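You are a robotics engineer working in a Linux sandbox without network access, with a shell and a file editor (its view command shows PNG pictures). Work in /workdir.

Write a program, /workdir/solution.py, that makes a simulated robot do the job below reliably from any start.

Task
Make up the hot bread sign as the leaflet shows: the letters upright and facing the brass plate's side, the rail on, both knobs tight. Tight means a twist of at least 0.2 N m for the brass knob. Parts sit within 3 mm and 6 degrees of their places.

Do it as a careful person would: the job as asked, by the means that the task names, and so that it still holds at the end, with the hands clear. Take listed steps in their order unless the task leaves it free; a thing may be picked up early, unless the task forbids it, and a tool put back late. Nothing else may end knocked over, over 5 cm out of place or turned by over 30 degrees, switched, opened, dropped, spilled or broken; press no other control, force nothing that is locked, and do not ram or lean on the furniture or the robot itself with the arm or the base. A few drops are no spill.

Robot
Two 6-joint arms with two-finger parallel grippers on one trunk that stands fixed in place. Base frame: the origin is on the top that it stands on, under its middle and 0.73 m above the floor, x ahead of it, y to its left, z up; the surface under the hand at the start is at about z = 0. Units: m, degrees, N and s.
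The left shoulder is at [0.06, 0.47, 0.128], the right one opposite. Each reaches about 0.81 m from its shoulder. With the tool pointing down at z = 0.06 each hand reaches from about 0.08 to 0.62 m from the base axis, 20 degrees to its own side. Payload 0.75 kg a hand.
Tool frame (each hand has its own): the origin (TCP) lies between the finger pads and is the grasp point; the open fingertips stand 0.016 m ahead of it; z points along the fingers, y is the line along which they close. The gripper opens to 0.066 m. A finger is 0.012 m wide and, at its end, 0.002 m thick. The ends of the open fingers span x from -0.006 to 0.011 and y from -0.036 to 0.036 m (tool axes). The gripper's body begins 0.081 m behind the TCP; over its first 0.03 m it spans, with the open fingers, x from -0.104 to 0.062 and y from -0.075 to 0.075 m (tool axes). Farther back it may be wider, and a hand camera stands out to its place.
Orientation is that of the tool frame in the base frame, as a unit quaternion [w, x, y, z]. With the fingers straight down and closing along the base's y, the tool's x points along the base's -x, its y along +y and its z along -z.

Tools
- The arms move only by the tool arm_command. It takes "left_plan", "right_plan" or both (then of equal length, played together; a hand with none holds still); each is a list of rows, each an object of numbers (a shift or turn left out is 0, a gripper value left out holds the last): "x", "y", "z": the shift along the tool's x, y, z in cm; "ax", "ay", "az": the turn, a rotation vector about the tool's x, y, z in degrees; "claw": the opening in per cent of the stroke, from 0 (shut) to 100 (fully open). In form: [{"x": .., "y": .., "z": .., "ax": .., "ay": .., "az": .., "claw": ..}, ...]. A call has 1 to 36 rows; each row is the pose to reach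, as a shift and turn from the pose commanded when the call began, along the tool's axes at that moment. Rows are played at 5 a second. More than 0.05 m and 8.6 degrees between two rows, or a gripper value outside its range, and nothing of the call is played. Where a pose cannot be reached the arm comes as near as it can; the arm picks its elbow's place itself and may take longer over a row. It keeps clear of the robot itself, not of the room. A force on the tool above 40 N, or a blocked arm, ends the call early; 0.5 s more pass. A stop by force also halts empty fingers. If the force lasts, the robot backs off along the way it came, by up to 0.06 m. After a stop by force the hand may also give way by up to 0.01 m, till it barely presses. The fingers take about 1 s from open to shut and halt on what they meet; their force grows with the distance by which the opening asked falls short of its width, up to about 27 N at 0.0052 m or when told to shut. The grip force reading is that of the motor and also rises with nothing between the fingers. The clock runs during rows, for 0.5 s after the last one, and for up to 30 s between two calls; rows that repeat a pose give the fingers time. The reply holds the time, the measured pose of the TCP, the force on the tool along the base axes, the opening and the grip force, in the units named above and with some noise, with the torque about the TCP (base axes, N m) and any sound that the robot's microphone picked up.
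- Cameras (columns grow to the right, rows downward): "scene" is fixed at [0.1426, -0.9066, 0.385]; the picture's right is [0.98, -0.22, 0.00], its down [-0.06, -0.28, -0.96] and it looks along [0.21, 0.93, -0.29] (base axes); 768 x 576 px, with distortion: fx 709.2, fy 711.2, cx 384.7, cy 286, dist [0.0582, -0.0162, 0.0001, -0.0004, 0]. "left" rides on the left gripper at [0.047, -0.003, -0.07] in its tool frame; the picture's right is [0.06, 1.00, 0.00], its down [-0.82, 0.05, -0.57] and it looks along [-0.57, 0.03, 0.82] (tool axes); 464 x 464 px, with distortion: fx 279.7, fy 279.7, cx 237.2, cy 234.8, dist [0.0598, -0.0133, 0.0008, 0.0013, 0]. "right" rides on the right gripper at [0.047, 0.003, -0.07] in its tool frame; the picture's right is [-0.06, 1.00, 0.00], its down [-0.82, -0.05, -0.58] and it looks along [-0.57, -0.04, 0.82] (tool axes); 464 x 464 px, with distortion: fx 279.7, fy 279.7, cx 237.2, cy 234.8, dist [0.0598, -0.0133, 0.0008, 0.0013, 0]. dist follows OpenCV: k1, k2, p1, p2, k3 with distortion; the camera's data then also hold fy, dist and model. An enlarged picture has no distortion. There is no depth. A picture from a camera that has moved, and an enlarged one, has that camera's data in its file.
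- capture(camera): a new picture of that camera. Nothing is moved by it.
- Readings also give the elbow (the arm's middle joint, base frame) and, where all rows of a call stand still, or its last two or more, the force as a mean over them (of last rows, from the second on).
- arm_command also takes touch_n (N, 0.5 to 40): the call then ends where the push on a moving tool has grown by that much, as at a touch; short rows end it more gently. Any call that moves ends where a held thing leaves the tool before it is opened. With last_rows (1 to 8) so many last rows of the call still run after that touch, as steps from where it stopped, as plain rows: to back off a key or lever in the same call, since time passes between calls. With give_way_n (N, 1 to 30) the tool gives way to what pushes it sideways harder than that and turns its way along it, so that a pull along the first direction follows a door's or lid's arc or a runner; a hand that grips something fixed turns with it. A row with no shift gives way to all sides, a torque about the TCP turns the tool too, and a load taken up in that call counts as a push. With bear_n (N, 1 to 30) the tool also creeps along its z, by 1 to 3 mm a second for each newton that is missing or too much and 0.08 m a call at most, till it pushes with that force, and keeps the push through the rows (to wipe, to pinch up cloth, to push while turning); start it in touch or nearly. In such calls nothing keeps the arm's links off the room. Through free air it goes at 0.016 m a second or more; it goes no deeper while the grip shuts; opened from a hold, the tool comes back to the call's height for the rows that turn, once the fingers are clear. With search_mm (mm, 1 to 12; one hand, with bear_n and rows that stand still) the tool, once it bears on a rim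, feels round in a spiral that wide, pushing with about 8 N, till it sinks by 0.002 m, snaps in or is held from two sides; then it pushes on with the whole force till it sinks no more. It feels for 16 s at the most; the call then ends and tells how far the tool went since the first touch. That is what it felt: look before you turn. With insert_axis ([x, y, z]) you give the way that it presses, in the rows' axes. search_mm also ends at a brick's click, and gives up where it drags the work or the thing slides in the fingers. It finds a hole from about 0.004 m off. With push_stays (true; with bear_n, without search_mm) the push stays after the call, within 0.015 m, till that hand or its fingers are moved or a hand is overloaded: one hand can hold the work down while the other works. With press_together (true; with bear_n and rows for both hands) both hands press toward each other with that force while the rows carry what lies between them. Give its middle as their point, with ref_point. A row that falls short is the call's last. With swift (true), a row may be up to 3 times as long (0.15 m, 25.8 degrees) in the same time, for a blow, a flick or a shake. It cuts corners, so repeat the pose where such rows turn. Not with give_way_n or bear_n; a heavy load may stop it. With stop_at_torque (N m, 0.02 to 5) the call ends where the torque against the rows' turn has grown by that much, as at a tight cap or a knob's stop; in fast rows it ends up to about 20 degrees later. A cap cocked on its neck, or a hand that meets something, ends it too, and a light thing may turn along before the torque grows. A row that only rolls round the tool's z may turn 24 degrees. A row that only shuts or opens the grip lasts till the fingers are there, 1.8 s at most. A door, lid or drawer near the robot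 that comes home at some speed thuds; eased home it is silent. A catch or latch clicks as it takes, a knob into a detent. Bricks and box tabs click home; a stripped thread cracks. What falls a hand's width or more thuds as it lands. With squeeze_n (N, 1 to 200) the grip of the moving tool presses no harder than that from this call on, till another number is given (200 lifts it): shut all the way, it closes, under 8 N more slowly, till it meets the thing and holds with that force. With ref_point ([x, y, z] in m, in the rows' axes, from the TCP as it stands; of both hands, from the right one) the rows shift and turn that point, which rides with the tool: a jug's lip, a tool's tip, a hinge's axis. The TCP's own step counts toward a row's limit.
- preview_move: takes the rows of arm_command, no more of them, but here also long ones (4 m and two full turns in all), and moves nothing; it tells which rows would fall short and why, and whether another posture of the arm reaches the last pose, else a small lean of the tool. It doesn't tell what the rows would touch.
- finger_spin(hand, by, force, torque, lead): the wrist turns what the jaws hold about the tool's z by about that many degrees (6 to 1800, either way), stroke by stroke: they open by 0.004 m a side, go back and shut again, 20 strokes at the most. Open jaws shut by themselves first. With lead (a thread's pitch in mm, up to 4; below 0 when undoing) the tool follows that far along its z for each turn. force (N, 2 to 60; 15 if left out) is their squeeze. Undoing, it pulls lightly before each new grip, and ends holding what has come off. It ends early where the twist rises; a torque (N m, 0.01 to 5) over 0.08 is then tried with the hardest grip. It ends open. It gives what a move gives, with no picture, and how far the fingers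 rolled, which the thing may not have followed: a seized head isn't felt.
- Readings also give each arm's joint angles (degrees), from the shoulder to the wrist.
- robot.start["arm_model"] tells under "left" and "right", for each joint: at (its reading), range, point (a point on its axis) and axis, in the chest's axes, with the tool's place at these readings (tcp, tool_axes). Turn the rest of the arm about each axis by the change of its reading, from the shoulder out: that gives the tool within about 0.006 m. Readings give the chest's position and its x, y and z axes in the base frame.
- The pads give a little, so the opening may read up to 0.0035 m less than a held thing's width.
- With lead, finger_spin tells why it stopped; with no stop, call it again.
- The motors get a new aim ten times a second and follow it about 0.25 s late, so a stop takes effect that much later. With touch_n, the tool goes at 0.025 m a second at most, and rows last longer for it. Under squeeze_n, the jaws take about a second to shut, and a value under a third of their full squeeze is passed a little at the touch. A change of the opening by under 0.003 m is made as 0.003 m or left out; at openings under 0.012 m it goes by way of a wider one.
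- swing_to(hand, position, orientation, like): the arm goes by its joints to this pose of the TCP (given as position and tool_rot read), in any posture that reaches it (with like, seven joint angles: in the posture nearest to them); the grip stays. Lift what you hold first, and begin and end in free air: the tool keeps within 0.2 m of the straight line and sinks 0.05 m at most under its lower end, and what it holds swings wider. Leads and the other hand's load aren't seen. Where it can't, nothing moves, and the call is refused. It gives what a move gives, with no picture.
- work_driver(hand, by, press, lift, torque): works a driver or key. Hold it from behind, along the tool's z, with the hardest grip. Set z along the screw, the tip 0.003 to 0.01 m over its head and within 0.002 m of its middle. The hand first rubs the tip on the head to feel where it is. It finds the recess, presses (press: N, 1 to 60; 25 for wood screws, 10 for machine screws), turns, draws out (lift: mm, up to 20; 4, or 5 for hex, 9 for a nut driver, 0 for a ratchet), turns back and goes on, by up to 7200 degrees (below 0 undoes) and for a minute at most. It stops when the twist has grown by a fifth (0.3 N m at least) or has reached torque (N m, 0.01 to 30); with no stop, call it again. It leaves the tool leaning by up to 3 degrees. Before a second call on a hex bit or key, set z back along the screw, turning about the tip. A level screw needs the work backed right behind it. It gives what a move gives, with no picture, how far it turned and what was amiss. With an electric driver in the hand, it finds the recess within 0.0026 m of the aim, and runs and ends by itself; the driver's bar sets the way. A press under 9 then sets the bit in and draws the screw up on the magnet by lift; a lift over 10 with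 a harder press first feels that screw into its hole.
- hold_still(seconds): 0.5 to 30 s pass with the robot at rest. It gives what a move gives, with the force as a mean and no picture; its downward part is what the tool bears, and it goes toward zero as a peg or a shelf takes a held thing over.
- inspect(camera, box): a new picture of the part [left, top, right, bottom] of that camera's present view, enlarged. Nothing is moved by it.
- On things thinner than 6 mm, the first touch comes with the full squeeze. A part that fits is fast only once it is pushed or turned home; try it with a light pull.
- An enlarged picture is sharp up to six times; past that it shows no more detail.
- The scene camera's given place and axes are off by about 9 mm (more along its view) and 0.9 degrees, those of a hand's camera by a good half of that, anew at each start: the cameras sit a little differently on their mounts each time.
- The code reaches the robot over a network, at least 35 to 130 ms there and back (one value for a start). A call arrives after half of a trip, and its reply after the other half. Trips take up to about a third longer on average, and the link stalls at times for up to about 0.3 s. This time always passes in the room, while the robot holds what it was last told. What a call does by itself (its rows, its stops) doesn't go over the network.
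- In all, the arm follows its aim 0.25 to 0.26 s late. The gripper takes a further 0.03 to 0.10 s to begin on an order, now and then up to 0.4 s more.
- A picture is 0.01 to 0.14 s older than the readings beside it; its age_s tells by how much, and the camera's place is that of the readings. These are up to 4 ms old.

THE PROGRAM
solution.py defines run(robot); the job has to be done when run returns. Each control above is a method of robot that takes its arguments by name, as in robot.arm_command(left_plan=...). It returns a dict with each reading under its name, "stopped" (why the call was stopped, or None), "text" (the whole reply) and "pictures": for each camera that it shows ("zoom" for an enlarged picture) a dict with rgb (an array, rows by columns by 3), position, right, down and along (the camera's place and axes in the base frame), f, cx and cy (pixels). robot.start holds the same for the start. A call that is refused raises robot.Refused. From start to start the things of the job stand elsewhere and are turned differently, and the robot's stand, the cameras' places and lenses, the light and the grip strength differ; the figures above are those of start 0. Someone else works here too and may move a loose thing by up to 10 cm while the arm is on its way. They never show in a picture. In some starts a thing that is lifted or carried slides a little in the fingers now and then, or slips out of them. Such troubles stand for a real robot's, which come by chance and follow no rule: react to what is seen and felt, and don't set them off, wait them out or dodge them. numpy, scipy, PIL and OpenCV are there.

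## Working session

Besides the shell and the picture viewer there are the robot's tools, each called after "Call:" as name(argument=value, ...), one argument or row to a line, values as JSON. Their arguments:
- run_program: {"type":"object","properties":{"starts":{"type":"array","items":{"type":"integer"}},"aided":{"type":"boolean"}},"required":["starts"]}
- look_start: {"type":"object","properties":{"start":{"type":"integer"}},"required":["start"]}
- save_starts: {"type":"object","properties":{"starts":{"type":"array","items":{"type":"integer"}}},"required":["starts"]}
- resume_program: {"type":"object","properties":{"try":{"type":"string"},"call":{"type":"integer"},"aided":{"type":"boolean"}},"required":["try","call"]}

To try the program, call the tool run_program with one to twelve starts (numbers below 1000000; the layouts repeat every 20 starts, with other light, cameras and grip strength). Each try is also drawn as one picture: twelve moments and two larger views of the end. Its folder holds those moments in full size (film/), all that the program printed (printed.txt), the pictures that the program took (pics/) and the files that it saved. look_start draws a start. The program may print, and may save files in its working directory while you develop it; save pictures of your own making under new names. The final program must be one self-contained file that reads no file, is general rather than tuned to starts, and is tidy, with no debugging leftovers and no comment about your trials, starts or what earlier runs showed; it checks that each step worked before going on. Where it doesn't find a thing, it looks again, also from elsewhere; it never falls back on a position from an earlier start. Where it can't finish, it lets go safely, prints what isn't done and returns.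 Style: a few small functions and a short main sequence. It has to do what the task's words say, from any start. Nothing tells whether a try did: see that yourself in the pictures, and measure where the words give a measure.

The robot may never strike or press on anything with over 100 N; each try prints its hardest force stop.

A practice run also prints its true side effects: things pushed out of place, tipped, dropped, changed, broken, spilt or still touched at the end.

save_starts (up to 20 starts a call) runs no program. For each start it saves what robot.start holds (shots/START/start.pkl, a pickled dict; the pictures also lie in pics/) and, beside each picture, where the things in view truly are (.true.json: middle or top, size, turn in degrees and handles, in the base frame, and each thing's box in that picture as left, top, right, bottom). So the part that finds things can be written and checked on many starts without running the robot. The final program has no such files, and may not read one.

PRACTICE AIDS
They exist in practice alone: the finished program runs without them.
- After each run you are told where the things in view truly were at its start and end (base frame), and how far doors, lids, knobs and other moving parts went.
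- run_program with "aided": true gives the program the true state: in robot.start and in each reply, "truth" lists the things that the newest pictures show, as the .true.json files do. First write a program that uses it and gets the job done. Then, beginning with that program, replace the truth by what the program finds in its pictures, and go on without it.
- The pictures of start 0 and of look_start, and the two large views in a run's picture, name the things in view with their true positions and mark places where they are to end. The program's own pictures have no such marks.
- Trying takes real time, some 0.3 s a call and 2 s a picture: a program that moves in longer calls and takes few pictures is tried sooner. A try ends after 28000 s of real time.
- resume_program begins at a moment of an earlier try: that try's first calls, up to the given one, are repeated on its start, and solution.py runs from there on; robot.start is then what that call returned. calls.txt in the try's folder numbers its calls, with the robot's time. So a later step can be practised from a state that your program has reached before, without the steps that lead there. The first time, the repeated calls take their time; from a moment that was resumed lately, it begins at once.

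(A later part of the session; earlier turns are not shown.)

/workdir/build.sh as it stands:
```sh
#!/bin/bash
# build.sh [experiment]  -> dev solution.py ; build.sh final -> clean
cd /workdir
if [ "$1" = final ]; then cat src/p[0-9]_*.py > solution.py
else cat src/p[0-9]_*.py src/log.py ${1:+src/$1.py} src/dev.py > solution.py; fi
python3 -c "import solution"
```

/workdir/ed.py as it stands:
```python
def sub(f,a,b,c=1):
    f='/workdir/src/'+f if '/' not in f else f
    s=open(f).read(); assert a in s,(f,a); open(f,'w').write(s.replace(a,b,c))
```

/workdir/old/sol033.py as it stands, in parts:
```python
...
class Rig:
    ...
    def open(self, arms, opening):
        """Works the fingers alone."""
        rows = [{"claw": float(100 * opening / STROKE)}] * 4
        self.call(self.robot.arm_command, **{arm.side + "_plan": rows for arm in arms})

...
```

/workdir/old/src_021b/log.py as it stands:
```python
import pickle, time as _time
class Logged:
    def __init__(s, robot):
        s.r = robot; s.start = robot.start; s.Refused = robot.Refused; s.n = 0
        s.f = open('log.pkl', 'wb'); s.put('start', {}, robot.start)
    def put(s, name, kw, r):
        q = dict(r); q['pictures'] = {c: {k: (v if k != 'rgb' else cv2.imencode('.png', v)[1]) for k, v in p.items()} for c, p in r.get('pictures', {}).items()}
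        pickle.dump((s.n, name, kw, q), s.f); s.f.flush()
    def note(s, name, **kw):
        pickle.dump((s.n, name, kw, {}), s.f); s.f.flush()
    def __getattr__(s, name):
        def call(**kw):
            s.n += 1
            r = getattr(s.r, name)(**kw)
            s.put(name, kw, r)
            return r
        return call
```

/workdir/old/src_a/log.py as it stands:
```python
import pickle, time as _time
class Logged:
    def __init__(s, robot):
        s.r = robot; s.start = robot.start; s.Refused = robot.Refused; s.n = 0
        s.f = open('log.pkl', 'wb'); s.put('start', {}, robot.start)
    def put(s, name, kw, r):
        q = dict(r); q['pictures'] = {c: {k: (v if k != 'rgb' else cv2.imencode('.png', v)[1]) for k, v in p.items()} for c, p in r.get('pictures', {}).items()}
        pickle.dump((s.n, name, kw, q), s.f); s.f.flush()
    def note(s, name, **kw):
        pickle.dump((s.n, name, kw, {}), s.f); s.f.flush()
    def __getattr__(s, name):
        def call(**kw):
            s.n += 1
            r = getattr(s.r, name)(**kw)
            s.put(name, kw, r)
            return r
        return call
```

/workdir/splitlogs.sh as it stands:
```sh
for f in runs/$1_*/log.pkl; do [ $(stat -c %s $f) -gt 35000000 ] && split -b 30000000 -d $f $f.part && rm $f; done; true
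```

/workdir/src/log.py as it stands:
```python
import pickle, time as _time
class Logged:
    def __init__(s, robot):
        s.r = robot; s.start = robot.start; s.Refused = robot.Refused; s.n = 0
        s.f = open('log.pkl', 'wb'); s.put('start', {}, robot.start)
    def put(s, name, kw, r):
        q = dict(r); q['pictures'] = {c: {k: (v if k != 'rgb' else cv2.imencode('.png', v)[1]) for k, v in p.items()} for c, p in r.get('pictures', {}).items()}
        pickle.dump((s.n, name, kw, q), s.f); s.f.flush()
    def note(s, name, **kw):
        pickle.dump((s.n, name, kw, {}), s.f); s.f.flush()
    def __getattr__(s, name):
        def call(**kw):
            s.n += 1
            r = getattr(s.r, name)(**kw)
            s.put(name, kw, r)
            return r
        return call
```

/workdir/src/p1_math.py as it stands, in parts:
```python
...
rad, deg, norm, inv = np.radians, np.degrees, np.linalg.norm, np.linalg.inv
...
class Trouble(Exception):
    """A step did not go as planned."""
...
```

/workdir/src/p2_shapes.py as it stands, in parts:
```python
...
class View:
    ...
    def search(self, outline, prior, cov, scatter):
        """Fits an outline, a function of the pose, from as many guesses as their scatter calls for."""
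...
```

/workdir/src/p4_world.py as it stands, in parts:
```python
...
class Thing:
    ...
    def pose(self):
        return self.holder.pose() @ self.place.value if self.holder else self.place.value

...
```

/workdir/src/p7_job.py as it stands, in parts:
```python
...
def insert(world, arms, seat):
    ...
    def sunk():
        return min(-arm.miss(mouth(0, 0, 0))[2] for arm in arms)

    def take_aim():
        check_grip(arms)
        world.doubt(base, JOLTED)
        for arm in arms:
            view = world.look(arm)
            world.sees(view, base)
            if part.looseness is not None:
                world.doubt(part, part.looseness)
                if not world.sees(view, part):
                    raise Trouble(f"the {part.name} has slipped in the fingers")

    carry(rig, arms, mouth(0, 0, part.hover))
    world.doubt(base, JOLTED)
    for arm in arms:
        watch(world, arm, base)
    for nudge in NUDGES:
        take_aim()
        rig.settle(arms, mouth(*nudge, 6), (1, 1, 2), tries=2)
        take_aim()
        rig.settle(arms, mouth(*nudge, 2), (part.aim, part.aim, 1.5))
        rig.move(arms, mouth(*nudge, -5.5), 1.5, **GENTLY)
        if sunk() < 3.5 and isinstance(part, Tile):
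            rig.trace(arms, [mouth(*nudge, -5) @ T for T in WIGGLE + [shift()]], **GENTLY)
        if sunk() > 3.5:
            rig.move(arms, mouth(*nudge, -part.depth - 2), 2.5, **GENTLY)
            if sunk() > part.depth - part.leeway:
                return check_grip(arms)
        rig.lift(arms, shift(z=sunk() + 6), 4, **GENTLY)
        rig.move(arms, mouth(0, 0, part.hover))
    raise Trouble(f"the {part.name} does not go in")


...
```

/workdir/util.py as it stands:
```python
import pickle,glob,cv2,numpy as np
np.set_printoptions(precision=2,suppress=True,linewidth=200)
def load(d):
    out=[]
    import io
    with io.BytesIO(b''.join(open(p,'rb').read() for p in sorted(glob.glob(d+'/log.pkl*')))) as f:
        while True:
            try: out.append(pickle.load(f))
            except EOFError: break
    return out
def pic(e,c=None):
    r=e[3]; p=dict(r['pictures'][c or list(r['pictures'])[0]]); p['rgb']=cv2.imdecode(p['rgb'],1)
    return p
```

View /workdir/pics/m.png

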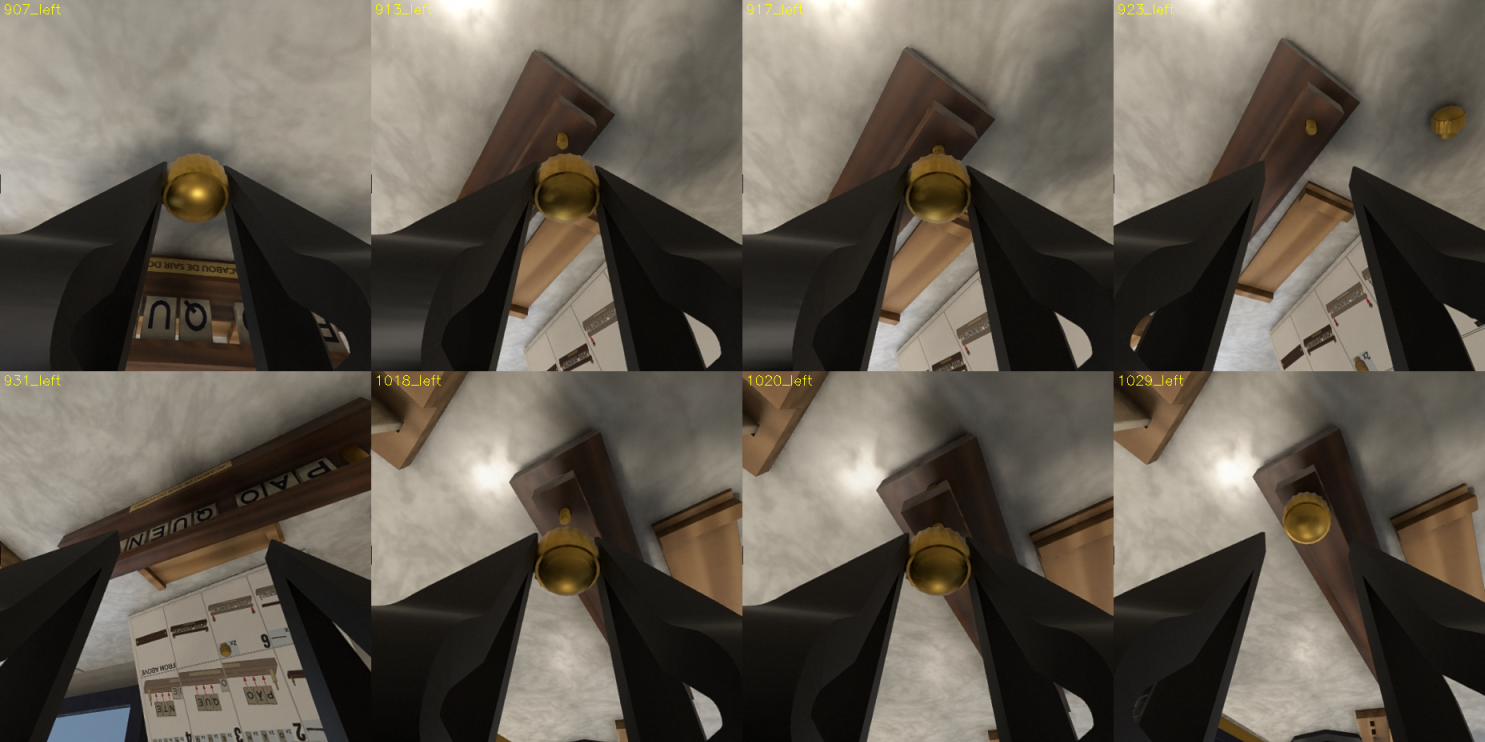

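```bash
cd /workdir && for d in runs/03[0368]_*; do grep -B4 "TROUBLE the knob" $d/dev.txt | grep -E "let go|TROUBLE" | cut -c1-110 | sed "s|^|${d#runs/} |"; done; cat ktilt.py; ./build.sh
```

```text
030_start115 804 TROUBLE the knob is no longer where it was
030_start152 676 TROUBLE the knob is no longer where it was
030_start152 1038 let go at [-192.2 0.6 91.3] [-0.1 -0.4 30.1] [(0.0248, [2.7, -1.5, 16.1])]
030_start152 1041 TROUBLE the knob is no longer where it was
033_start152 1209 let go at [-191.4 0.9 91.9] [0. -0.4 30.1] [(0.0248, [2.0, -2.7, 14.9])]
033_start152 1212 TROUBLE the knob is no longer where it was
033_start164 645 TROUBLE the knob is no longer where it was
033_start168 666 TROUBLE the knob is no longer where it was
033_start173 564 TROUBLE the knob is no longer where it was
033_start176 464 TROUBLE the knob is no longer where it was
038_start205 589 TROUBLE the knob is no longer where it was
import sys,re
from util import *
for d in sorted(glob.glob(f'runs/{sys.argv[1]}_*')):
    L=open(d+'/dev.txt').read().split('\n'); on=False; ns=[]
    for l in L:
        w=l.split()
        if len(w)<3: continue
        if w[1]=='ROUTE': on=w[2]=='knob' and 'stops 0' in l; side='left' if "{'left" in l else 'right'
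        if on and w[1]=='ROUTE': ns.append((int(w[0]),None,None))
        if on and w[1]=='PUSH': ns.append((int(w[0]),side,[round(float(x),1) for x in re.search(r'array\(\[(.*?)\]',l)[1].split(',')]))
    if not ns: continue
    R={n:r for n,c,kw,r in load(d) if r}; out=[]
    for n,side,miss in ns:
        if not side: out.append('|'); continue
        def tl(n):
            r=R[n]; p=np.array(r[side+'_position']); t=[t for t in r.get('truth',[]) if 'knob' in t['name'] and np.linalg.norm(np.array(t['centre'])-p)<.04]
            return t[0]['tilt'] if t else None
        out.append(f"{tl(n-1)}>{tl(n)}{miss}".replace(' ',''))
    print(d[-3:],*out[:14])
```

Call:
run_program(
  starts=[246],
  aided=true,
)

```text
start 246: the program ran to its end; ended at 1277 s after 1065 calls; force stops 0; side effects: none; picture: runs/044_start246/film.png
truly, at the start (base frame, m): sign base middle [0.331, -0.004, 0.048], turned -91.0 degrees; letter e tile middle [0.213, 0.376, 0.035], turned -74.0 degrees; letter q tile middle [0.226, 0.332, 0.035], turned -74.0 degrees; letter t tile middle [0.27, 0.393, 0.055], turned -74.0 degrees; letter n tile middle [0.283, 0.349, 0.055], turned -74.0 degrees; letter u tile middle [0.22, -0.342, 0.035], turned -104.0 degrees; letter p tile middle [0.209, -0.387, 0.035], turned -104.0 degrees; letter o tile middle [0.278, -0.357, 0.055], turned -104.0 degrees; letter e tile middle [0.267, -0.402, 0.055], turned -104.0 degrees; accented letter a tile middle [0.256, -0.446, 0.055], turned -104.0 degrees; sign rail middle [0.429, -0.025, 0.026], turned -87.0 degrees; brass knob middle [0.143, -0.003, 0.013], turned -7.0 degrees; brass knob middle [0.45, -0.362, 0.013], turned -107.0 degrees; rail rest middle [0.429, -0.025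, 0.009], turned -87.0 degrees; letter block middle [0.239, -0.394, 0.018], turned -104.0 degrees; letter r tile middle [0.198, -0.431, 0.035], turned -104.0 degrees
truly, at the end (base frame, m): sign base middle [0.329, -0.003, 0.048], turned -91.0 degrees; letter e tile middle [0.327, -0.158, 0.045], turned -91.0 degrees; letter q tile middle [0.329, 0.022, 0.045], turned -91.0 degrees; letter t tile middle [0.327, -0.122, 0.045], turned -91.0 degrees; letter n tile middle [0.328, -0.086, 0.045], turned -91.0 degrees; letter u tile middle [0.328, -0.014, 0.045], turned -91.0 degrees; letter p tile middle [0.33, 0.152, 0.045], turned -91.0 degrees; letter o tile middle [0.329, 0.08, 0.045], turned -91.0 degrees; letter e tile middle [0.328, -0.05, 0.045], turned -90.0 degrees; accented letter a tile middle [0.33, 0.116, 0.045], turned -90.0 degrees; sign rail middle [0.329, -0.003, 0.077], turned -91.0 degrees; brass knob middle [0.33, 0.189, 0.098], turned -90.0 degrees; brass knob middle [0.327, -0.195, 0.098], turned -165.0 degrees; letter f tile middle [0.297, 0.305, 0.055], turned -74.0 degrees; letter block middle [0.255, 0.341, 0.018], turned -74.0 degrees; letter r tile middle [0.199, -0.431, 0.035], turned -105.0 degrees
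```

```bash
cd /workdir && cp old/final039.py solution.py; bash splitlogs.sh 044; grep -n "TROUBLE" runs/044_start246/dev.txt | cut -c1-150
```

```text
(no output)
```

```bash
cd /workdir && export OMP_NUM_THREADS=1 OPENBLAS_NUM_THREADS=1; n=$(grep -n "ROUTE knob" runs/044_start246/dev.txt | tail -1 | cut -d: -f1); sed -n "$n,+19p" runs/044_start246/dev.txt | cut -c1-170; grep -n "POST_TIP\b.*=" src/*.py | head -2; python - <<'EOF'
import glob,re,numpy as np
R=[]
for d in sorted(glob.glob('runs/03[68]_*'))+glob.glob('runs/044*'):
    for l in open(d+'/dev.txt'):
        m=re.search(r'let go at \[(.*?)\] \[(.*?)\] \[\((.*?), \[(.*?)\]',l)
        if m:
            p=[float(x) for x in m[1].split()]
            if abs(abs(p[0])-192)<5 and p[2]>85: R.append((p[2],round(np.hypot(abs(p[0])-192,p[1]),1),float(m[4].split(',')[2])))
print(*[f"{a}/{b}/{c:.0f}" for a,b,c in sorted(R)])
EOF
python ktilt.py 038; python ktilt.py 044
```

```text
842 ROUTE knob from [147.4 -3.8 -0. ] [0. 0. 0.6] stops 0 to [339.6 185. 91. ] [0. -0. -61.8] {'left': '[3. 0. 18.] [180. 0. 180.]'} 0.2
848 l sees knob 1.00/62 d[-0.9 0.9 -0.3] [0.1 0. 2.2] -> [146.9 -3.3 -0. ] [0. -0. 2.7]
850 l sees knob 0.87/78 d[-0.5 0.1 -0.7] [0. -0.1 2.1] -> [146.6 -3.3 -0. ] [0. -0. 4.9]
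851 settle 1 [array([0.4 , 0.55, -0.45])]
854 l sees knob 0.97/44 d[0.3 0.1 0.2] [0. 0.3 -0. ] -> [3.3 0.1 17.3] [-180. -0.3 -180. ]
859 l sees base 0.77/72 0.77/72 d[1.7 -0.3 0.1] [-0. -0.1 0.2] -> [333.3 -7.5 0.1] [0. -0. -91.6]
860 l sees base 0.77/72 0.76/72 d[0.2 0.2 0.1] [0. 0. -0.] -> [333.3 -7.7 0.1] [0. -0. -91.6]
860 l sees knob 0.95/45 d[-0.5 -0.1 -0.1] [-0.2 1.2 0. ] -> [3.8 0. 17.4] [179.8 -1.5 -180. ]
861 settle 1 [array([0.52, 0.47, 0.94])]
862 l sees base 0.83/71 0.83/71 d[0.5 0.1 0.3] [-0. -0. 0.] -> [333.4 -8. 0.1] [0. -0. -91.6]
862 l sees knob 0.95/45 d[-0. -0. 0.1] [-0.1 -0. 0. ] -> [3.8 -0. 17.3] [179.7 -1.4 -180. ]
863 settle 1 [array([0.09, 0.26, -0.62])]
864 PUSH [(array([2.77, 0.33, 2.68]), [7.3, -7.6, 13.1])]
867 l sees base 0.82/74 0.82/74 d[-0.4 0. -0. ] [0. 0. -0.] -> [333.4 -7.8 0.1] [0. -0. -91.6]
867 l sees knob 0.43/45 0.79/59 d[-2.1 -0.2 1.7] [-1.6 15.9 0. ] -> [5.9 -0.3 15.6] [178.1 -17.3 -179.9]
868 settle 1 [array([-0.53, -0.2 , -1.31])]
869 l sees base 0.66/129 0.69/130 d[-1.6 0.1 -0.9] [0.1 0.1 -0.2] -> [333.5 -7.2 0.1] [0. -0. -91.8]
869 l sees knob 0.83/60 0.81/60 d[-0. 0.1 0.2] [0. -0.4 0. ] -> [5.8 -0.2 15.4] [178.1 -16.9 -179.9]
871 settle 2 [array([-0.18, -0.32, 0.51])]
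872 PUSH [(array([-0.3 , -0.19, 1.28]), [0.9, -1.1, 14.5])]
src/e17.py:10:        part.seats = [shift(SLOT_X[3 + k], 0, SLOT_FLOOR)] if part.name == 'tile' else [shift(x, 0, POST_TIP - part.depth) @ turn(z=yaw) for yaw in ANY_YAW]
src/e7.py:25:        T = lambda: base.pose() @ shift(-s * POST_X, 0, POST_TIP) @ turn(z=90 + 40 * s)
88.2/0.2/3 88.3/1.0/8 88.7/0.5/6 89.6/0.5/8 89.9/0.0/11 90.1/1.0/6 90.2/0.1/17 90.4/0.1/13 90.4/0.7/17 90.6/0.2/18 90.8/0.4/1 90.8/1.0/17 90.9/0.2/3 90.9/0.3/9 91.0/0.0/4 91.0/0.2/6 91.0/0.3/13 91.0/0.4/15 91.0/0.5/13 91.0/1.0/13 91.1/0.4/4 91.1/1.1/17 91.2/0.2/18 91.2/0.2/18 91.2/0.3/12 91.2/0.3/16 91.2/0.4/11 91.2/0.5/16 91.2/1.2/15 91.3/0.4/18 91.3/0.5/16 91.4/0.2/13 91.4/0.4/15 91.4/0.5/7 91.5/0.0/17 91.5/0.3/17 91.5/1.3/14 91.6/0.0/4 91.6/0.1/23 91.6/0.4/2 91.6/0.5/16 91.6/1.3/18 91.8/0.1/21 91.8/0.2/13 91.9/0.1/14 91.9/0.4/18 91.9/0.5/18 92.0/1.0/18
201 | 0>0[-0.7,-1.1,0.1] 0>0[-0.4,-1.0,2.0] | 0>0[0.3,0.2,0.1] 0>0[0.4,0.1,2.1]
202 | 0>0[0.8,-0.4,-0.9] 0>0[0.9,-0.5,1.1] | 0>1[0.6,0.1,-0.1] 1>0[0.5,0.2,-0.3]
203 | 1>0[-0.4,-0.1,0.4] 0>0[-0.4,-0.1,2.3] | 0>0[-0.9,1.0,0.2] 0>0[-0.7,1.1,2.2]
205 | | 1>0[-0.3,0.0,1.0] 0>0[-0.4,0.1,2.9] | 1>6[0.9,0.2,4.9] 0>0[-1.1,-0.0,1.0] 0>0[-1.0,-0.0,3.0]
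206 | 1>0[-0.2,-0.0,-0.2] 0>0[0.0,0.0,2.0] | 1>0[-0.5,0.3,-0.1] 0>0[-0.3,0.3,1.8]
209 | 1>0[-0.1,0.1,1.5] 0>0[0.0,0.1,2.8] | 0>0[-0.1,0.3,-0.3] 0>0[0.0,-0.0,0.9]
211 | 1>0[0.3,-0.1,0.5] 0>0[0.5,-0.2,2.4] | 0>0[0.2,0.1,-0.2] 0>0[0.2,0.1,1.6]
213 | 0>5[-0.3,-0.8,0.5] 5>0[0.3,-1.1,1.8] | 1>0[0.1,0.1,0.9] 0>0[0.2,0.0,2.8]
215 | 1>0[-0.5,0.0,0.3] 0>0[-0.5,0.1,2.2] | 0>0[1.0,0.4,-0.0] 0>0[1.0,0.4,2.0]
217 | 1>0[0.1,-0.2,-0.0] 0>0[0.2,-0.0,2.1] | 0>0[-0.2,-0.1,0.4] 0>0[-0.2,0.0,2.4]
218 | 1>0[-0.4,0.1,0.2] 0>0[-0.3,0.0,2.0] | 0>0[-0.1,-0.5,0.4] 0>0[-0.1,-0.5,2.3]
219 | 1>0[0.1,0.5,1.3] 0>0[0.3,0.4,2.9] | 1>13[2.7,-0.4,4.1] 12>12[0.2,-0.1,2.3] 12>0[0.0,0.1,0.5] 0>0[0.1,0.1,2.5]
246 | 0>0[0.0,-0.1,0.5] 0>0[-0.0,0.1,2.6] | 1>14[2.8,0.3,2.7] 3>0[-0.3,-0.2,1.3] 0>0[0.4,-0.4,2.6]
```

```bash
cd /workdir && export OMP_NUM_THREADS=1 OPENBLAS_NUM_THREADS=1; for r in 030 033 036; do python ktilt.py $r | grep -E ">([3-9]|[1-9][0-9])\[" | cut -c1-330; done; grep -B8 -A6 "^1209 let go" runs/033_start152/dev.txt | cut -c1-170
```

```text
152 | 1>0[0.3,0.0,0.3] 0>0[0.3,-0.1,2.3] | 2>15[3.5,0.1,3.5] 19>19[0.7,0.4,0.9] 19>19[1.1,0.5,2.9] 90>90[-0.9,3.4,1.1] None>None[-0.0,0.0,1.9] | 1>0[-0.1,-0.2,0.6] 0>0[0.1,-0.2,2.6]
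182 | 0>0[0.4,0.4,-1.4] 0>0[0.4,0.4,0.6] | 3>3[-0.6,0.0,0.9] 3>0[-0.8,0.7,-0.7]
183 | 1>0[-0.5,0.1,0.1] 0>0[-0.4,0.2,2.1] | 1>14[2.9,1.4,3.2] 19>19[0.5,0.9,1.0] 19>19[0.7,1.2,2.6]
187 | 0>0[0.1,0.1,0.9] 0>0[0.2,0.3,2.7] | 5>13[3.9,-0.3,3.8] 0>0[-0.3,-0.1,1.1] 0>0[0.1,-0.1,2.6]
1205 l sees knob 0.54/45 0.57/45 d[0.8 -0. 0.7] [0. -2.3 -0. ] -> [2.4 -0.5 17.8] [179.2 1. 180. ]
1206 REPLY {'stops so far': '1, the hardest at 41 N'}
1207 REPLY {'stops so far': '1, the hardest at 41 N'}
1207 settle 2 [array([-0.38, 0.29, 0.5 ])]
1208 REPLY {'stops so far': '1, the hardest at 41 N'}
1208 PUSH [(array([0.71, 0.42, 0.89]), [6.0, -5.6, 13.6])]
1209 REPLY {'stops so far': '1, the hardest at 41 N'}
1209 PUSH [(array([1.07, 0.46, 2.86]), [2.0, -2.7, 14.9])]
1209 let go at [-191.4 0.9 91.9] [0. -0.4 30.1] [(0.0248, [2.0, -2.7, 14.9])]
1210 REPLY {'stops so far': '1, the hardest at 41 N'}
1211 REPLY {'stops so far': '1, the hardest at 41 N'}
1212 l MISSES knob 0.13/74 0.26/32 -> [-192. 0. 91.] [0. 0. 30.]
1212 TROUBLE the knob is no longer where it was
1213 REPLY {'stops so far': '1, the hardest at 41 N'}
1214 REPLY {'stops so far': '1, the hardest at 41 N'}Traceback (most recent call last):
  File "/workdir/ktilt.py", line 18, in <module>
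    out.append(f"{tl(n-1)}>{tl(n)}{miss}".replace(' ',''))
                  ~~^^^^^
  File "/workdir/ktilt.py", line 16, in tl
    r=R[n]; p=np.array(r[side+'_position']); t=[t for t in r.get('truth',[]) if 'knob' in t['name'] and np.linalg.norm(np.array(t['centre'])-p)<.04]
      ~^^^
KeyError: 560
```

```bash
cd /workdir && grep -n "looseness" src/p*.py && python - <<'EOF'
from ed import sub
sub('p7_job.py', '''                    raise Trouble(f"the {part.name} has slipped in the fingers")

''', '''                    raise Trouble(f"the {part.name} has slipped in the fingers")

    def cocked():
        take_aim()
        return part.pose()[2, 2] < np.cos(rad(9))

''')
sub('p7_job.py', '''            if sunk() > part.depth - part.leeway:
''', '''            if sunk() > part.depth - part.leeway and not (isinstance(part, Knob) and cocked()):
''')
EOF
./build.sh
```

```text
src/p4_world.py:93:    less its leeway (all in mm). A touch on the way may shift it in the fingers by its looseness.
src/p4_world.py:95:    lift, hover, aim, looseness = shift(z=60), 25, 0.6, None
src/p4_world.py:119:    looseness = spread((0.3, 0.2, 0.5), (0.7, 1, 0.3))
src/p4_world.py:164:    depth, leeway, looseness = 5.5, 2, spread((0.3, 0.2, 0.5), (0.7, 3, 0.3))
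src/p7_job.py:197:            if part.looseness is not None:
src/p7_job.py:198:                world.doubt(part, part.looseness)
```

Call:
run_program(
  starts=[246,152,183,219,266,286],
  aided=true,
)

```text
start 246: the program ran to its end; ended at 1281 s after 1074 calls; force stops 0; side effects: none; picture: runs/045_start246/film.png
truly, at the start (base frame, m): sign base middle [0.331, -0.004, 0.048], turned -91.0 degrees; letter e tile middle [0.213, 0.376, 0.035], turned -74.0 degrees; letter q tile middle [0.226, 0.332, 0.035], turned -74.0 degrees; letter t tile middle [0.27, 0.393, 0.055], turned -74.0 degrees; letter n tile middle [0.283, 0.349, 0.055], turned -74.0 degrees; letter u tile middle [0.22, -0.342, 0.035], turned -104.0 degrees; letter p tile middle [0.209, -0.387, 0.035], turned -104.0 degrees; letter o tile middle [0.278, -0.357, 0.055], turned -104.0 degrees; letter e tile middle [0.267, -0.402, 0.055], turned -104.0 degrees; accented letter a tile middle [0.256, -0.446, 0.055], turned -104.0 degrees; sign rail middle [0.429, -0.025, 0.026], turned -87.0 degrees; brass knob middle [0.143, -0.003, 0.013], turned -7.0 degrees; brass knob middle [0.45, -0.362, 0.013], turned -107.0 degrees; rail rest middle [0.429, -0.025, 0.009], turned -87.0 degrees; letter block middle [0.239, -0.394, 0.018], turned -104.0 degrees; letter r tile middle [0.198, -0.431, 0.035], turned -104.0 degrees
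truly, at the end (base frame, m): sign base middle [0.325, -0.004, 0.048], turned -90.0 degrees; letter e tile middle [0.324, -0.159, 0.045], turned -90.0 degrees; letter q tile middle [0.325, 0.021, 0.045], turned -90.0 degrees; letter t tile middle [0.324, -0.123, 0.045], turned -90.0 degrees; letter n tile middle [0.325, -0.087, 0.045], turned -90.0 degrees; letter u tile middle [0.325, -0.015, 0.045], turned -90.0 degrees; letter p tile middle [0.325, 0.151, 0.045], turned -90.0 degrees; letter o tile middle [0.325, 0.079, 0.045], turned -90.0 degrees; letter e tile middle [0.325, -0.051, 0.045], turned -90.0 degrees; accented letter a tile middle [0.325, 0.115, 0.045], turned -90.0 degrees; sign rail middle [0.325, -0.003, 0.078], turned -90.0 degrees; brass knob middle [0.326, 0.188, 0.099], turned -85.0 degrees; brass knob middle [0.324, -0.196, 0.098], turned -124.0 degrees; letter f tile middle [0.297, 0.305, 0.055], turned -74.0 degrees; letter block middle [0.255, 0.34, 0.018], turned -74.0 degrees; letter r tile middle [0.198, -0.431, 0.035], turned -104.0 degrees

start 152: the program ran to its end; ended at 1271 s after 1065 calls; force stops 0; side effects: none; picture: runs/045_start152/film.png
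truly, at the start (base frame, m): sign base middle [0.276, -0.008, 0.048], turned -89.0 degrees; letter e tile middle [0.204, 0.417, 0.035], turned -74.0 degrees; letter q tile middle [0.217, 0.373, 0.035], turned -74.0 degrees; letter t tile middle [0.262, 0.434, 0.055], turned -74.0 degrees; letter n tile middle [0.274, 0.39, 0.055], turned -74.0 degrees; letter u tile middle [0.21, -0.319, 0.035], turned -88.0 degrees; letter p tile middle [0.212, -0.365, 0.035], turned -88.0 degrees; letter o tile middle [0.27, -0.317, 0.055], turned -88.0 degrees; letter e tile middle [0.272, -0.362, 0.055], turned -88.0 degrees; accented letter a tile middle [0.274, -0.408, 0.055], turned -88.0 degrees; sign rail middle [0.172, -0.028, 0.008], turned 89.0 degrees; brass knob middle [0.357, 0.268, 0.013], turned -25.0 degrees; brass knob middle [0.495, -0.268, 0.013], turned -13.0 degrees; rail rest middle [0.38, 0.02, 0.009], turned -90.0 degrees; leaflet middle [0.532, 0.034, 0.133], turned -91.0 degrees; letter block middle [0.243, -0.364, 0.018], turned -88.0 degrees
truly, at the end (base frame, m): sign base middle [0.273, -0.008, 0.048], turned -90.0 degrees; letter e tile middle [0.274, -0.163, 0.045], turned -90.0 degrees; letter q tile middle [0.273, 0.017, 0.045], turned -90.0 degrees; letter t tile middle [0.274, -0.127, 0.045], turned -90.0 degrees; letter n tile middle [0.274, -0.091, 0.045], turned -89.0 degrees; letter u tile middle [0.273, -0.019, 0.045], turned -90.0 degrees; letter p tile middle [0.272, 0.147, 0.045], turned -90.0 degrees; letter o tile middle [0.273, 0.075, 0.045], turned -90.0 degrees; letter e tile middle [0.274, -0.055, 0.045], turned -90.0 degrees; accented letter a tile middle [0.272, 0.111, 0.045], turned -90.0 degrees; sign rail middle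 [0.274, -0.009, 0.077], turned 90.0 degrees; brass knob middle [0.272, 0.184, 0.098], turned -93.0 degrees; brass knob middle [0.275, -0.2, 0.098], turned 64.0 degrees; letter r tile middle [0.214, -0.411, 0.035], turned -88.0 degrees; letter f tile middle [0.288, 0.346, 0.055], turned -74.0 degrees; letter block middle [0.247, 0.382, 0.018], turned -74.0 degrees
Setback: the arm fell short: None

start 183: the program ran to its end; ended at 1271 s after 955 calls; force stops 0; side effects: none; picture: runs/045_start183/film.png
truly, at the start (base frame, m): sign base middle [0.232, 0.102, 0.048], turned -92.0 degrees; letter e tile middle [0.238, 0.479, 0.035], turned -93.0 degrees; letter q tile middle [0.235, 0.433, 0.035], turned -93.0 degrees; letter t tile middle [0.298, 0.476, 0.055], turned -93.0 degrees; letter n tile middle [0.295, 0.43, 0.055], turned -93.0 degrees; letter u tile middle [0.188, -0.16, 0.035], turned -99.0 degrees; letter p tile middle [0.181, -0.206, 0.035], turned -99.0 degrees; letter o tile middle [0.247, -0.17, 0.055], turned -99.0 degrees; letter e tile middle [0.24, -0.216, 0.055], turned -99.0 degrees; accented letter a tile middle [0.232, -0.261, 0.055], turned -99.0 degrees; sign rail middle [0.379, 0.06, 0.026], turned -80.0 degrees; brass knob middle [0.402, 0.536, 0.013], turned -167.0 degrees; brass knob middle [0.381, -0.205, 0.013], turned 154.0 degrees; rail rest middle [0.379, 0.06, 0.009], turned -80.0 degrees; letter block middle [0.211, -0.211, 0.018], turned -99.0 degrees; letter r tile middle [0.173, -0.251, 0.035], turned -99.0 degrees
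truly, at the end (base frame, m): sign base middle [0.229, 0.102, 0.048], turned -92.0 degrees; letter e tile middle [0.224, -0.053, 0.045], turned -93.0 degrees; letter q tile middle [0.23, 0.127, 0.045], turned -92.0 degrees; letter t tile middle [0.225, -0.017, 0.045], turned -93.0 degrees; letter n tile middle [0.226, 0.019, 0.045], turned -92.0 degrees; letter u tile middle [0.229, 0.091, 0.045], turned -92.0 degrees; letter o tile middle [0.232, 0.185, 0.045], turned -92.0 degrees; letter e tile middle [0.228, 0.056, 0.045], turned -92.0 degrees; sign rail middle [0.23, 0.102, 0.078], turned -92.0 degrees; brass knob middle [0.236, 0.294, 0.098], turned 35.0 degrees; brass knob middle [0.223, -0.09, 0.098], turned 138.0 degrees; letter f tile middle [0.293, 0.384, 0.055], turned -93.0 degrees; letter a tile middle [0.233, 0.387, 0.035], turned -93.0 degrees; letter block middle [0.266, 0.432, 0.018], turned -93.0 degrees; letter r tile middle [0.173, -0.251, 0.035], turned -99.0 degrees; letter block middle [0.211, -0.211, 0.018], turned -99.0 degrees

start 219: the program ran to its end; ended at 1486 s after 1181 calls; force stops 0; side effects: none; picture: runs/045_start219/film.png
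truly, at the start (base frame, m): sign base middle [0.245, 0.0, 0.048], turned -79.0 degrees; letter e tile middle [0.16, 0.351, 0.035], turned -62.0 degrees; letter q tile middle [0.182, 0.31, 0.035], turned -62.0 degrees; letter t tile middle [0.213, 0.379, 0.055], turned -62.0 degrees; letter n tile middle [0.235, 0.339, 0.055], turned -62.0 degrees; letter u tile middle [0.283, -0.285, 0.035], turned -113.0 degrees; letter p tile middle [0.265, -0.327, 0.035], turned -113.0 degrees; letter o tile middle [0.338, -0.309, 0.055], turned -113.0 degrees; letter e tile middle [0.32, -0.351, 0.055], turned -113.0 degrees; accented letter a tile middle [0.302, -0.393, 0.055], turned -113.0 degrees; sign rail middle [0.464, 0.093, 0.008], turned -91.0 degrees; brass knob middle [0.428, 0.361, 0.013], turned 173.0 degrees; brass knob middle [0.416, -0.288, 0.013], turned -138.0 degrees; rail rest middle [0.402, 0.06, 0.009], turned -94.0 degrees; letter r tile middle [0.246, -0.369, 0.035], turned -113.0 degrees; letter block middle [0.293, -0.339, 0.018], turned -113.0 degrees
truly, at the end (base frame, m): sign base middle [0.245, 0.001, 0.048], turned -79.0 degrees; letter e tile middle [0.274, -0.151, 0.045], turned -79.0 degrees; letter q tile middle [0.24, 0.026, 0.045], turned -79.0 degrees; letter t tile middle [0.267, -0.116, 0.045], turned -79.0 degrees; letter n tile middle [0.26, -0.08, 0.045], turned -79.0 degrees; letter u tile middle [0.246, -0.01, 0.045], turned -79.0 degrees; letter p tile middle [0.215, 0.153, 0.045], turned -79.0 degrees; letter o tile middle [0.229, 0.083, 0.045], turned -79.0 degrees; letter e tile middle [0.253, -0.045, 0.045], turned -79.0 degrees; accented letter a tile middle [0.222, 0.118, 0.045], turned -79.0 degrees; sign rail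 middle [0.245, 0.001, 0.077], turned -79.0 degrees; brass knob middle [0.208, 0.19, 0.098], turned 161.0 degrees; brass knob middle [0.281, -0.187, 0.098], turned -79.0 degrees; letter r tile middle [0.247, -0.369, 0.035], turned -114.0 degrees; letter f tile middle [0.257, 0.298, 0.055], turned -62.0 degrees; letter block middle [0.293, -0.339, 0.018], turned -114.0 degrees
Setback: the knob is no longer where it was

start 266: the program ran to its end; ended at 1316 s after 1061 calls; force stops 0; side effects: none; picture: runs/045_start266/film.png
truly, at the start (base frame, m): sign base middle [0.331, -0.004, 0.048], turned -91.0 degrees; letter e tile middle [0.213, 0.376, 0.035], turned -74.0 degrees; letter q tile middle [0.226, 0.332, 0.035], turned -74.0 degrees; letter t tile middle [0.271, 0.393, 0.055], turned -74.0 degrees; letter n tile middle [0.284, 0.349, 0.055], turned -74.0 degrees; letter u tile middle [0.22, -0.342, 0.035], turned -104.0 degrees; letter p tile middle [0.209, -0.387, 0.035], turned -104.0 degrees; letter o tile middle [0.278, -0.357, 0.055], turned -104.0 degrees; letter e tile middle [0.267, -0.402, 0.055], turned -104.0 degrees; accented letter a tile middle [0.256, -0.446, 0.055], turned -104.0 degrees; sign rail middle [0.429, -0.025, 0.026], turned -87.0 degrees; brass knob middle [0.143, -0.003, 0.013], turned -7.0 degrees; brass knob middle [0.45, -0.362, 0.013], turned -107.0 degrees; letter r tile middle [0.198, -0.432, 0.035], turned -104.0 degrees; letter block middle [0.238, -0.394, 0.018], turned -104.0 degrees; letter f tile middle [0.297, 0.304, 0.055], turned -74.0 degrees
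truly, at the end (base frame, m): sign base middle [0.329, -0.005, 0.048], turned -91.0 degrees; letter e tile middle [0.326, -0.16, 0.045], turned -91.0 degrees; letter q tile middle [0.329, 0.02, 0.045], turned -91.0 degrees; letter t tile middle [0.327, -0.124, 0.045], turned -91.0 degrees; letter n tile middle [0.327, -0.088, 0.045], turned -91.0 degrees; letter u tile middle [0.328, -0.016, 0.045], turned -91.0 degrees; letter p tile middle [0.33, 0.15, 0.045], turned -91.0 degrees; letter o tile middle [0.329, 0.078, 0.045], turned -91.0 degrees; letter e tile middle [0.328, -0.052, 0.045], turned -91.0 degrees; accented letter a tile middle [0.33, 0.114, 0.045], turned -91.0 degrees; sign rail middle [0.329, -0.006, 0.077], turned -91.0 degrees; brass knob middle [0.332, 0.187, 0.098], turned -90.0 degrees; brass knob middle [0.326, -0.197, 0.098], turned -92.0 degrees; letter r tile middle [0.198, -0.432, 0.035], turned -104.0 degrees; letter block middle [0.238, -0.395, 0.018], turned -104.0 degrees; letter f tile middle [0.297, 0.305, 0.055], turned -74.0 degrees

start 286: the program ran to its end; ended at 1272 s after 1065 calls; force stops 0; side effects: none; picture: runs/045_start286/film.png
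truly, at the start (base frame, m): sign base middle [0.331, -0.004, 0.048], turned -91.0 degrees; letter e tile middle [0.213, 0.376, 0.035], turned -74.0 degrees; letter q tile middle [0.226, 0.332, 0.035], turned -74.0 degrees; letter t tile middle [0.271, 0.393, 0.055], turned -74.0 degrees; letter n tile middle [0.284, 0.349, 0.055], turned -74.0 degrees; letter u tile middle [0.22, -0.342, 0.035], turned -104.0 degrees; letter p tile middle [0.209, -0.387, 0.035], turned -104.0 degrees; letter o tile middle [0.278, -0.357, 0.055], turned -104.0 degrees; letter e tile middle [0.267, -0.402, 0.055], turned -104.0 degrees; accented letter a tile middle [0.256, -0.446, 0.055], turned -104.0 degrees; sign rail middle [0.429, -0.025, 0.026], turned -87.0 degrees; brass knob middle [0.143, -0.003, 0.013], turned -7.0 degrees; brass knob middle [0.45, -0.362, 0.013], turned -107.0 degrees; letter block middle [0.238, -0.394, 0.018], turned -104.0 degrees; letter r tile middle [0.198, -0.432, 0.035], turned -104.0 degrees; letter f tile middle [0.297, 0.304, 0.055], turned -74.0 degrees
truly, at the end (base frame, m): sign base middle [0.329, -0.005, 0.048], turned -91.0 degrees; letter e tile middle [0.326, -0.16, 0.045], turned -91.0 degrees; letter q tile middle [0.328, 0.02, 0.045], turned -91.0 degrees; letter t tile middle [0.326, -0.124, 0.045], turned -91.0 degrees; letter n tile middle [0.327, -0.088, 0.045], turned -91.0 degrees; letter u tile middle [0.328, -0.016, 0.045], turned -92.0 degrees; letter p tile middle [0.331, 0.15, 0.045], turned -91.0 degrees; letter o tile middle [0.33, 0.078, 0.045], turned -91.0 degrees; letter e tile middle [0.327, -0.052, 0.045], turned -91.0 degrees; accented letter a tile middle [0.33, 0.114, 0.045], turned -90.0 degrees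; sign rail middle [0.329, -0.005, 0.078], turned -91.0 degrees; brass knob middle [0.332, 0.187, 0.098], turned -89.0 degrees; brass knob middle [0.325, -0.197, 0.099], turned 151.0 degrees; letter r tile middle [0.198, -0.431, 0.035], turned -104.0 degrees; letter block middle [0.239, -0.394, 0.018], turned -104.0 degrees; letter f tile middle [0.297, 0.304, 0.055], turned -74.0 degrees
```

```bash
cd /workdir && export OMP_NUM_THREADS=1 OPENBLAS_NUM_THREADS=1; bash splitlogs.sh 045; python ktilt.py 045; for d in runs/045_*; do grep -v REPLY $d/dev.txt | grep -B1 -E "let go at \[-?19[0-9]\.[0-9]* +[-0-9.]+ +(8[6-9]|9[0-9])" | grep -v "^--" | cut -c1-100 | paste - - | sed "s|^|${d#runs/045_start} |"; done
```

```text
152 | 0>0[-0.2,0.2,-0.4] 0>0[-0.2,0.1,1.5] | 2>22[1.9,1.2,1.6] 22>24[1.5,0.7,2.2] 1>0[-0.7,-0.4,0.8] 0>0[-0.1,-0.4,2.3]
183 | 1>0[-0.2,0.1,0.4] 0>0[-0.1,0.2,2.4] | 1>0[0.2,0.2,0.0] 0>0[0.1,0.2,2.0]
219 | 1>6[1.7,-0.2,4.0] 0>0[-0.2,0.2,0.4] 0>0[0.1,0.1,2.0] | 1>17[3.2,-0.4,3.4] 21>21[1.9,0.3,1.4] 21>21[2.3,0.2,3.2] 92>91[-2.2,3.9,1.2] None>None[-0.5,0.2,1.5] | 0>0[-0.7,-0.1,0.7] 0>0[-0.7,-0.2,2.7]
246 | 1>0[-0.8,-0.1,0.3] 0>0[-0.5,-0.2,2.1] | 1>5[-0.1,-0.5,4.3] 0>10[2.6,-0.1,5.3] 10>18[0.8,1.6,3.2] 2>5[2.7,1.1,4.9] 1>0[-0.0,0.6,0.9] 0>0[0.1,0.6,3.0]
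266 | 2>0[-0.5,0.1,-0.6] 0>0[-0.3,0.1,1.5] | 0>6[1.1,-0.1,4.1] 2>1[0.8,-0.0,4.4] 1>9[2.0,0.1,3.1] 10>10[1.4,0.1,4.2] 3>0[-0.2,1.3,-0.3] 0>0[-0.1,1.3,1.7]
286 | 1>0[-0.3,0.2,0.2] 0>0[-0.3,0.1,2.0] | 1>9[1.8,-0.3,4.3] 1>5[1.6,0.5,4.5] 1>7[2.3,0.3,4.7] 5>13[0.7,0.6,2.8] 14>14[1.9,0.9,2.8] 2>5[2.4,0.9,5.6] 1>0[0.2,0.2,1.4] 0>0[0.4,0.2,3.4]
152 654 r sees knob 0.96/45 d[-0.1 0.2 0.1] [0.4 0.4 -0. ] -> [2.7 -0. 17. ] [-179.3 -0.7 120.1]	654 let go at [192.2 -0.1 90.9] [0.4 0.4 179.7] [(0.0245, [2.0, 4.1, 16.3])]
152 885 l sees knob 0.75/61 0.79/64 d[-0.3 0. 0.3] [-0.1 0.6 -0. ] -> [7.6 -0.1 14.1] [179. -25.7 -179.8	885 let go at [-192.3 -0.5 91.7] [-0.1 0.3 29.9] [(0.0242, [-2.9, 3.9, 16.0])]
183 563 r sees knob 0.97/45 d[-0.4 0.1 0.3] [-0.1 1.3 -0. ] -> [4. 0. 17.3] [-179.8 -2.1 -180. ]	563 let go at [191.8 -1.3 91.9] [0.1 1.3 89.8] [(0.0249, [4.1, 12.6, 6.8])]
183 774 l sees knob 1.00/46 d[-0.4 -0.4 0.3] [-0.4 1. 0. ] -> [4.4 -0. 17.7] [179.3 -1.6 -150. ]	774 let go at [-192.3 0. 91.7] [-0.5 0.9 -60. ] [(0.0244, [0.3, -2.1, 13.3])]
219 594 r sees knob 0.98/55 d[-0.1 0.1 0.2] [0.1 0.3 0.1] -> [4.7 0.1 15.6] [180. -8.5 179.8]	594 let go at [191.9 -0. 91.4] [0.1 0.4 150.1] [(0.0246, [1.1, 2.2, 18.0])]
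219 824 l sees knob 0.73/44 0.74/45 d[0.2 -0.1 0. ] [-0. -0.6 0. ] -> [1.9 -0.4 17.5] [179.5 2.7 179.9]	824 let go at [-190. 1.2 91.9] [0.1 -1.1 30.1] [(0.0246, [2.7, -4.4, 15.6])]
219 975 l sees knob 0.94/45 d[-0. 0.1 0.1] [-0.3 0.5 -0. ] -> [2.9 -0.1 17. ] [179.5 -0.9 -150. ]	975 let go at [-192.3 -0.1 91.7] [-0.3 0.6 29.9] [(0.0243, [-0.7, -2.0, 16.0])]
246 647 r sees knob 0.95/44 d[-0.5 -0. 0.2] [-0.2 0.9 0. ] -> [3.8 -0.1 17.7] [179.8 -1.4 180. ]	647 let go at [192.1 -0.9 91.3] [-0.2 0.9 89.9] [(0.0244, [0.3, 1.5, 12.6])]
246 892 l sees knob 0.77/71 0.78/72 d[-0.1 -0. 0.1] [0. 0.3 0.2] -> [8.6 -0.1 12. ] [179.1 -36.7 -179.4]	892 let go at [-192.5 -0.4 91.8] [0.3 -0. 29.9] [(0.0241, [-10.7, 9.5, 6.8])]
266 636 r sees knob 0.98/45 d[-0.5 0. 0.1] [-0.3 1.5 0. ] -> [4.1 -0.2 17.7] [179.3 -3.1 180. ]	636 let go at [192.1 -1.1 91.2] [-0.2 1.5 120.1] [(0.0244, [9.2, 11.7, 6.0])]
266 878 l sees knob 0.69/60 0.80/59 d[-0.7 -0.5 0.8] [-2.8 1.1 -0.2] -> [6.8 -0.5 14.1] [175.6 -22.5 -17	878 let go at [-192.7 -1. 92.5] [-2.6 0.8 29.8] [(0.024, [4.1, 0.5, 14.0])]
286 616 r sees knob 0.99/45 d[-0.2 -0. 0.3] [0. 0.8 -0. ] -> [3.5 -0.1 17.6] [179.8 -1.6 -179.9]	616 let go at [192. -0.2 90.8] [-0.2 0.8 59.8] [(0.0245, [4.6, 5.9, 14.2])]
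286 868 l sees knob 0.75/72 0.74/74 d[-0. 0.1 -0.3] [0.4 1.1 0.3] -> [8.7 0. 11.3] [-178.7 -43.8 178.3]	868 let go at [-192.5 -0.1 91.9] [0.5 0.9 30.2] [(0.0241, [-3.9, 4.9, 12.8])]
```

```bash
cd /workdir && for s in 286 219; do n=$(grep -n "ROUTE knob" runs/045_start$s/dev.txt | sed -n 2p | cut -d: -f1); sed -n "$((n+4)),+14p" runs/045_start$s/dev.txt | cut -c1-140; done; grep -n "^BASE *=" -A8 src/p2_shapes.py; grep -n "^RAIL *=" -A6 src/p2_shapes.py
```

```text
805 l sees knob 0.93/46 d[0.3 -0.1 0.1] [0.1 -0.3 0. ] -> [2.5 -0.1 17.4] [-179.9 0.3 180. ]
810 l sees base 0.78/69 0.82/69 d[2. -1.4 0.2] [-0. -0.1 0.5] -> [335.3 -6.6 0.1] [0.1 -0. -91.7]
811 l sees base 0.80/70 0.83/69 d[-0.1 0.1 0.1] [-0. 0. 0.] -> [335.3 -6.5 0.1] [0.1 0. -91.7]
811 l sees knob 0.97/46 d[-0.5 -0.1 0.3] [-0.1 0.9 0. ] -> [3. -0.2 17.1] [-180. -0.6 180. ]
812 settle 1 [array([-0.47, -0.49, -1.27])]
813 l sees base 0.87/61 d[0.4 -0. -0.1] [-0. 0. 0.] -> [335.3 -6.8 0.1] [0.1 -0. -91.7]
813 l sees knob 1.00/44 d[-0.2 -0. 0.2] [-0. 0.4 0. ] -> [3.2 -0.2 16.9] [180. -0.9 180. ]
814 settle 1 [array([0.1 , -0.44, 0.7 ])]
815 PUSH [(array([1.75, -0.3 , 4.33]), [-1.8, -0.5, 12.0])]
818 l sees base 0.78/74 0.79/74 d[-0.4 -0.1 -0. ] [-0. 0. 0.] -> [335.3 -6.6 0.1] [0.1 0. -91.7]
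818 l sees knob 0.75/44 0.97/54 d[-2. -0. 1.1] [0.5 11.4 0.1] -> [5.2 -0.2 15.8] [-179.5 -12.3 179.9]
820 settle 2 [array([0.62, 0.42, 0.06])]
821 l sees base 0.70/65 0.68/61 d[3.3 0.3 0.9] [-0. -0.2 0.1] -> [335.3 -8. 0.1] [0.1 -0. -91.6]
821 l sees knob 0.91/54 d[-0.1 0. -0.2] [0. 0.5 0.2] -> [5.3 -0.2 16. ] [-179.4 -12.8 179.6]
826 settle 5 [array([0.37, 0.66, -0.4 ])]
804 l sees knob 1.00/47 d[0. -0.1 -0. ] [-0.1 0.1 0. ] -> [2.8 -0.1 18.7] [179.9 -0.1 180. ]
809 l sees base 0.85/78 0.85/78 d[2.2 0.4 0.6] [-0. -0.2 0. ] -> [239.7 -1.9 0.1] [-0. -0. -79.9]
810 l sees base 0.87/76 d[0.1 0. -0. ] [-0. 0. 0.] -> [239.7 -2. 0.1] [-0. -0. -79.9]
810 l sees knob 0.86/47 d[-0.3 -0. 0.3] [-0.1 0.4 -0. ] -> [3.1 -0.1 18.4] [179.8 -0.5 180. ]
811 settle 1 [array([0.04, -0.35, -0.72])]
812 l sees base 0.90/74 d[0.1 -0.4 -0.1] [-0. 0. 0.] -> [239.5 -2.2 0.1] [-0. -0. -79.8]
812 l sees knob 0.85/47 d[-0.1 -0. 0.1] [-0. 0.1 -0. ] -> [3.2 -0.2 18.3] [179.7 -0.6 180. ]
813 settle 1 [array([0.37, -0.26, 0.4 ])]
814 PUSH [(array([3.19, -0.39, 3.43]), [1.4, -5.4, 14.5])]
817 l sees base 0.83/79 0.83/79 d[-0.1 0.4 0.1] [-0. 0. 0.] -> [239.7 -2.1 0.1] [-0. 0. -79.8]
817 l sees knob 0.75/44 0.76/44 d[1. 0. 0.6] [0.1 -2.4 -0. ] -> [2.3 -0.1 17.7] [179.8 1.7 180. ]
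819 settle 2 [array([0.73, -0.24, 0.46])]
820 l sees base 0.89/75 d[-0. 0.1 0.2] [-0. 0. 0.] -> [239.8 -2.1 0.1] [-0. 0. -79.8]
820 l sees knob 0.75/44 0.87/55 d[0.2 -0.2 0.1] [-0.2 -0.4 0. ] -> [2. -0.3 17.5] [179.5 2.1 180. ]
821 settle 1 [array([0.15, 0.24, -0.22])]
98:BASE = Shape([(box((-212, 212), (-38, 38), (1.4, BASE_TOP)), WOOD)]
99-             + [(rings(s * POST_X, (7, BASE_TOP), (7, POST_SHOULDER)), BRASS) for s in (-1, 1)]
100-             + [(rings(s * POST_X, (2.95, POST_SHOULDER), (2.95, 95.3), (1.9, POST_TIP), count=12), BRASS)
101-                for s in (-1, 1)],
102-             [mark(oblong(x, 0, BASE_TOP, 16.3, 4.3), (0, 0, 1), DARK) for x in SLOT_X])
103-RACK = Shape([(box((-74, 74), (-60, 0), (0, 16)), WOOD), (box((-74, 74), (0, 60), (0, 36)), WOOD)])
104-RACK.edges = RACK.edges[np.abs(RACK.edges[:, 1]) > MM]
105-TILE_CORNERS = (box((-16, 16), (-2.8, 2.8), (1.2, 56.8)) + box((-14.8, 14.8), (-4, 4), (1.2, 56.8))
106-                + box((-14.8, 14.8), (-2.8, 2.8), (0, 58)))
113:RAIL = Shape([(box((-208, 208), (-13, 13), (0, 16)), WOOD)],
114-             [mark(rings(s * POST_X, (3.6, 8 + 8 * up), count=16), (0, 0, up), HOLE)
115-              for s, up in product((-1, 1), repeat=2)], step=4)
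116-REST = Shape([(box((-130, 130), (-35, 35), (0, 6)), WOOD)]
117-             + [(box((110 * s, 124 * s), (-35, 35), (5, REST_TOP)), WOOD) for s in (-1, 1)])
118-KNOB = Shape([(rings(0, (8, 0), (8, 9)), BRASS),
119-              (rings(0, (12.6, 8), (12.6, 19.7), (8, 23.8), (4.5, 25.3), (1, 25.8)), BRASS)],
```

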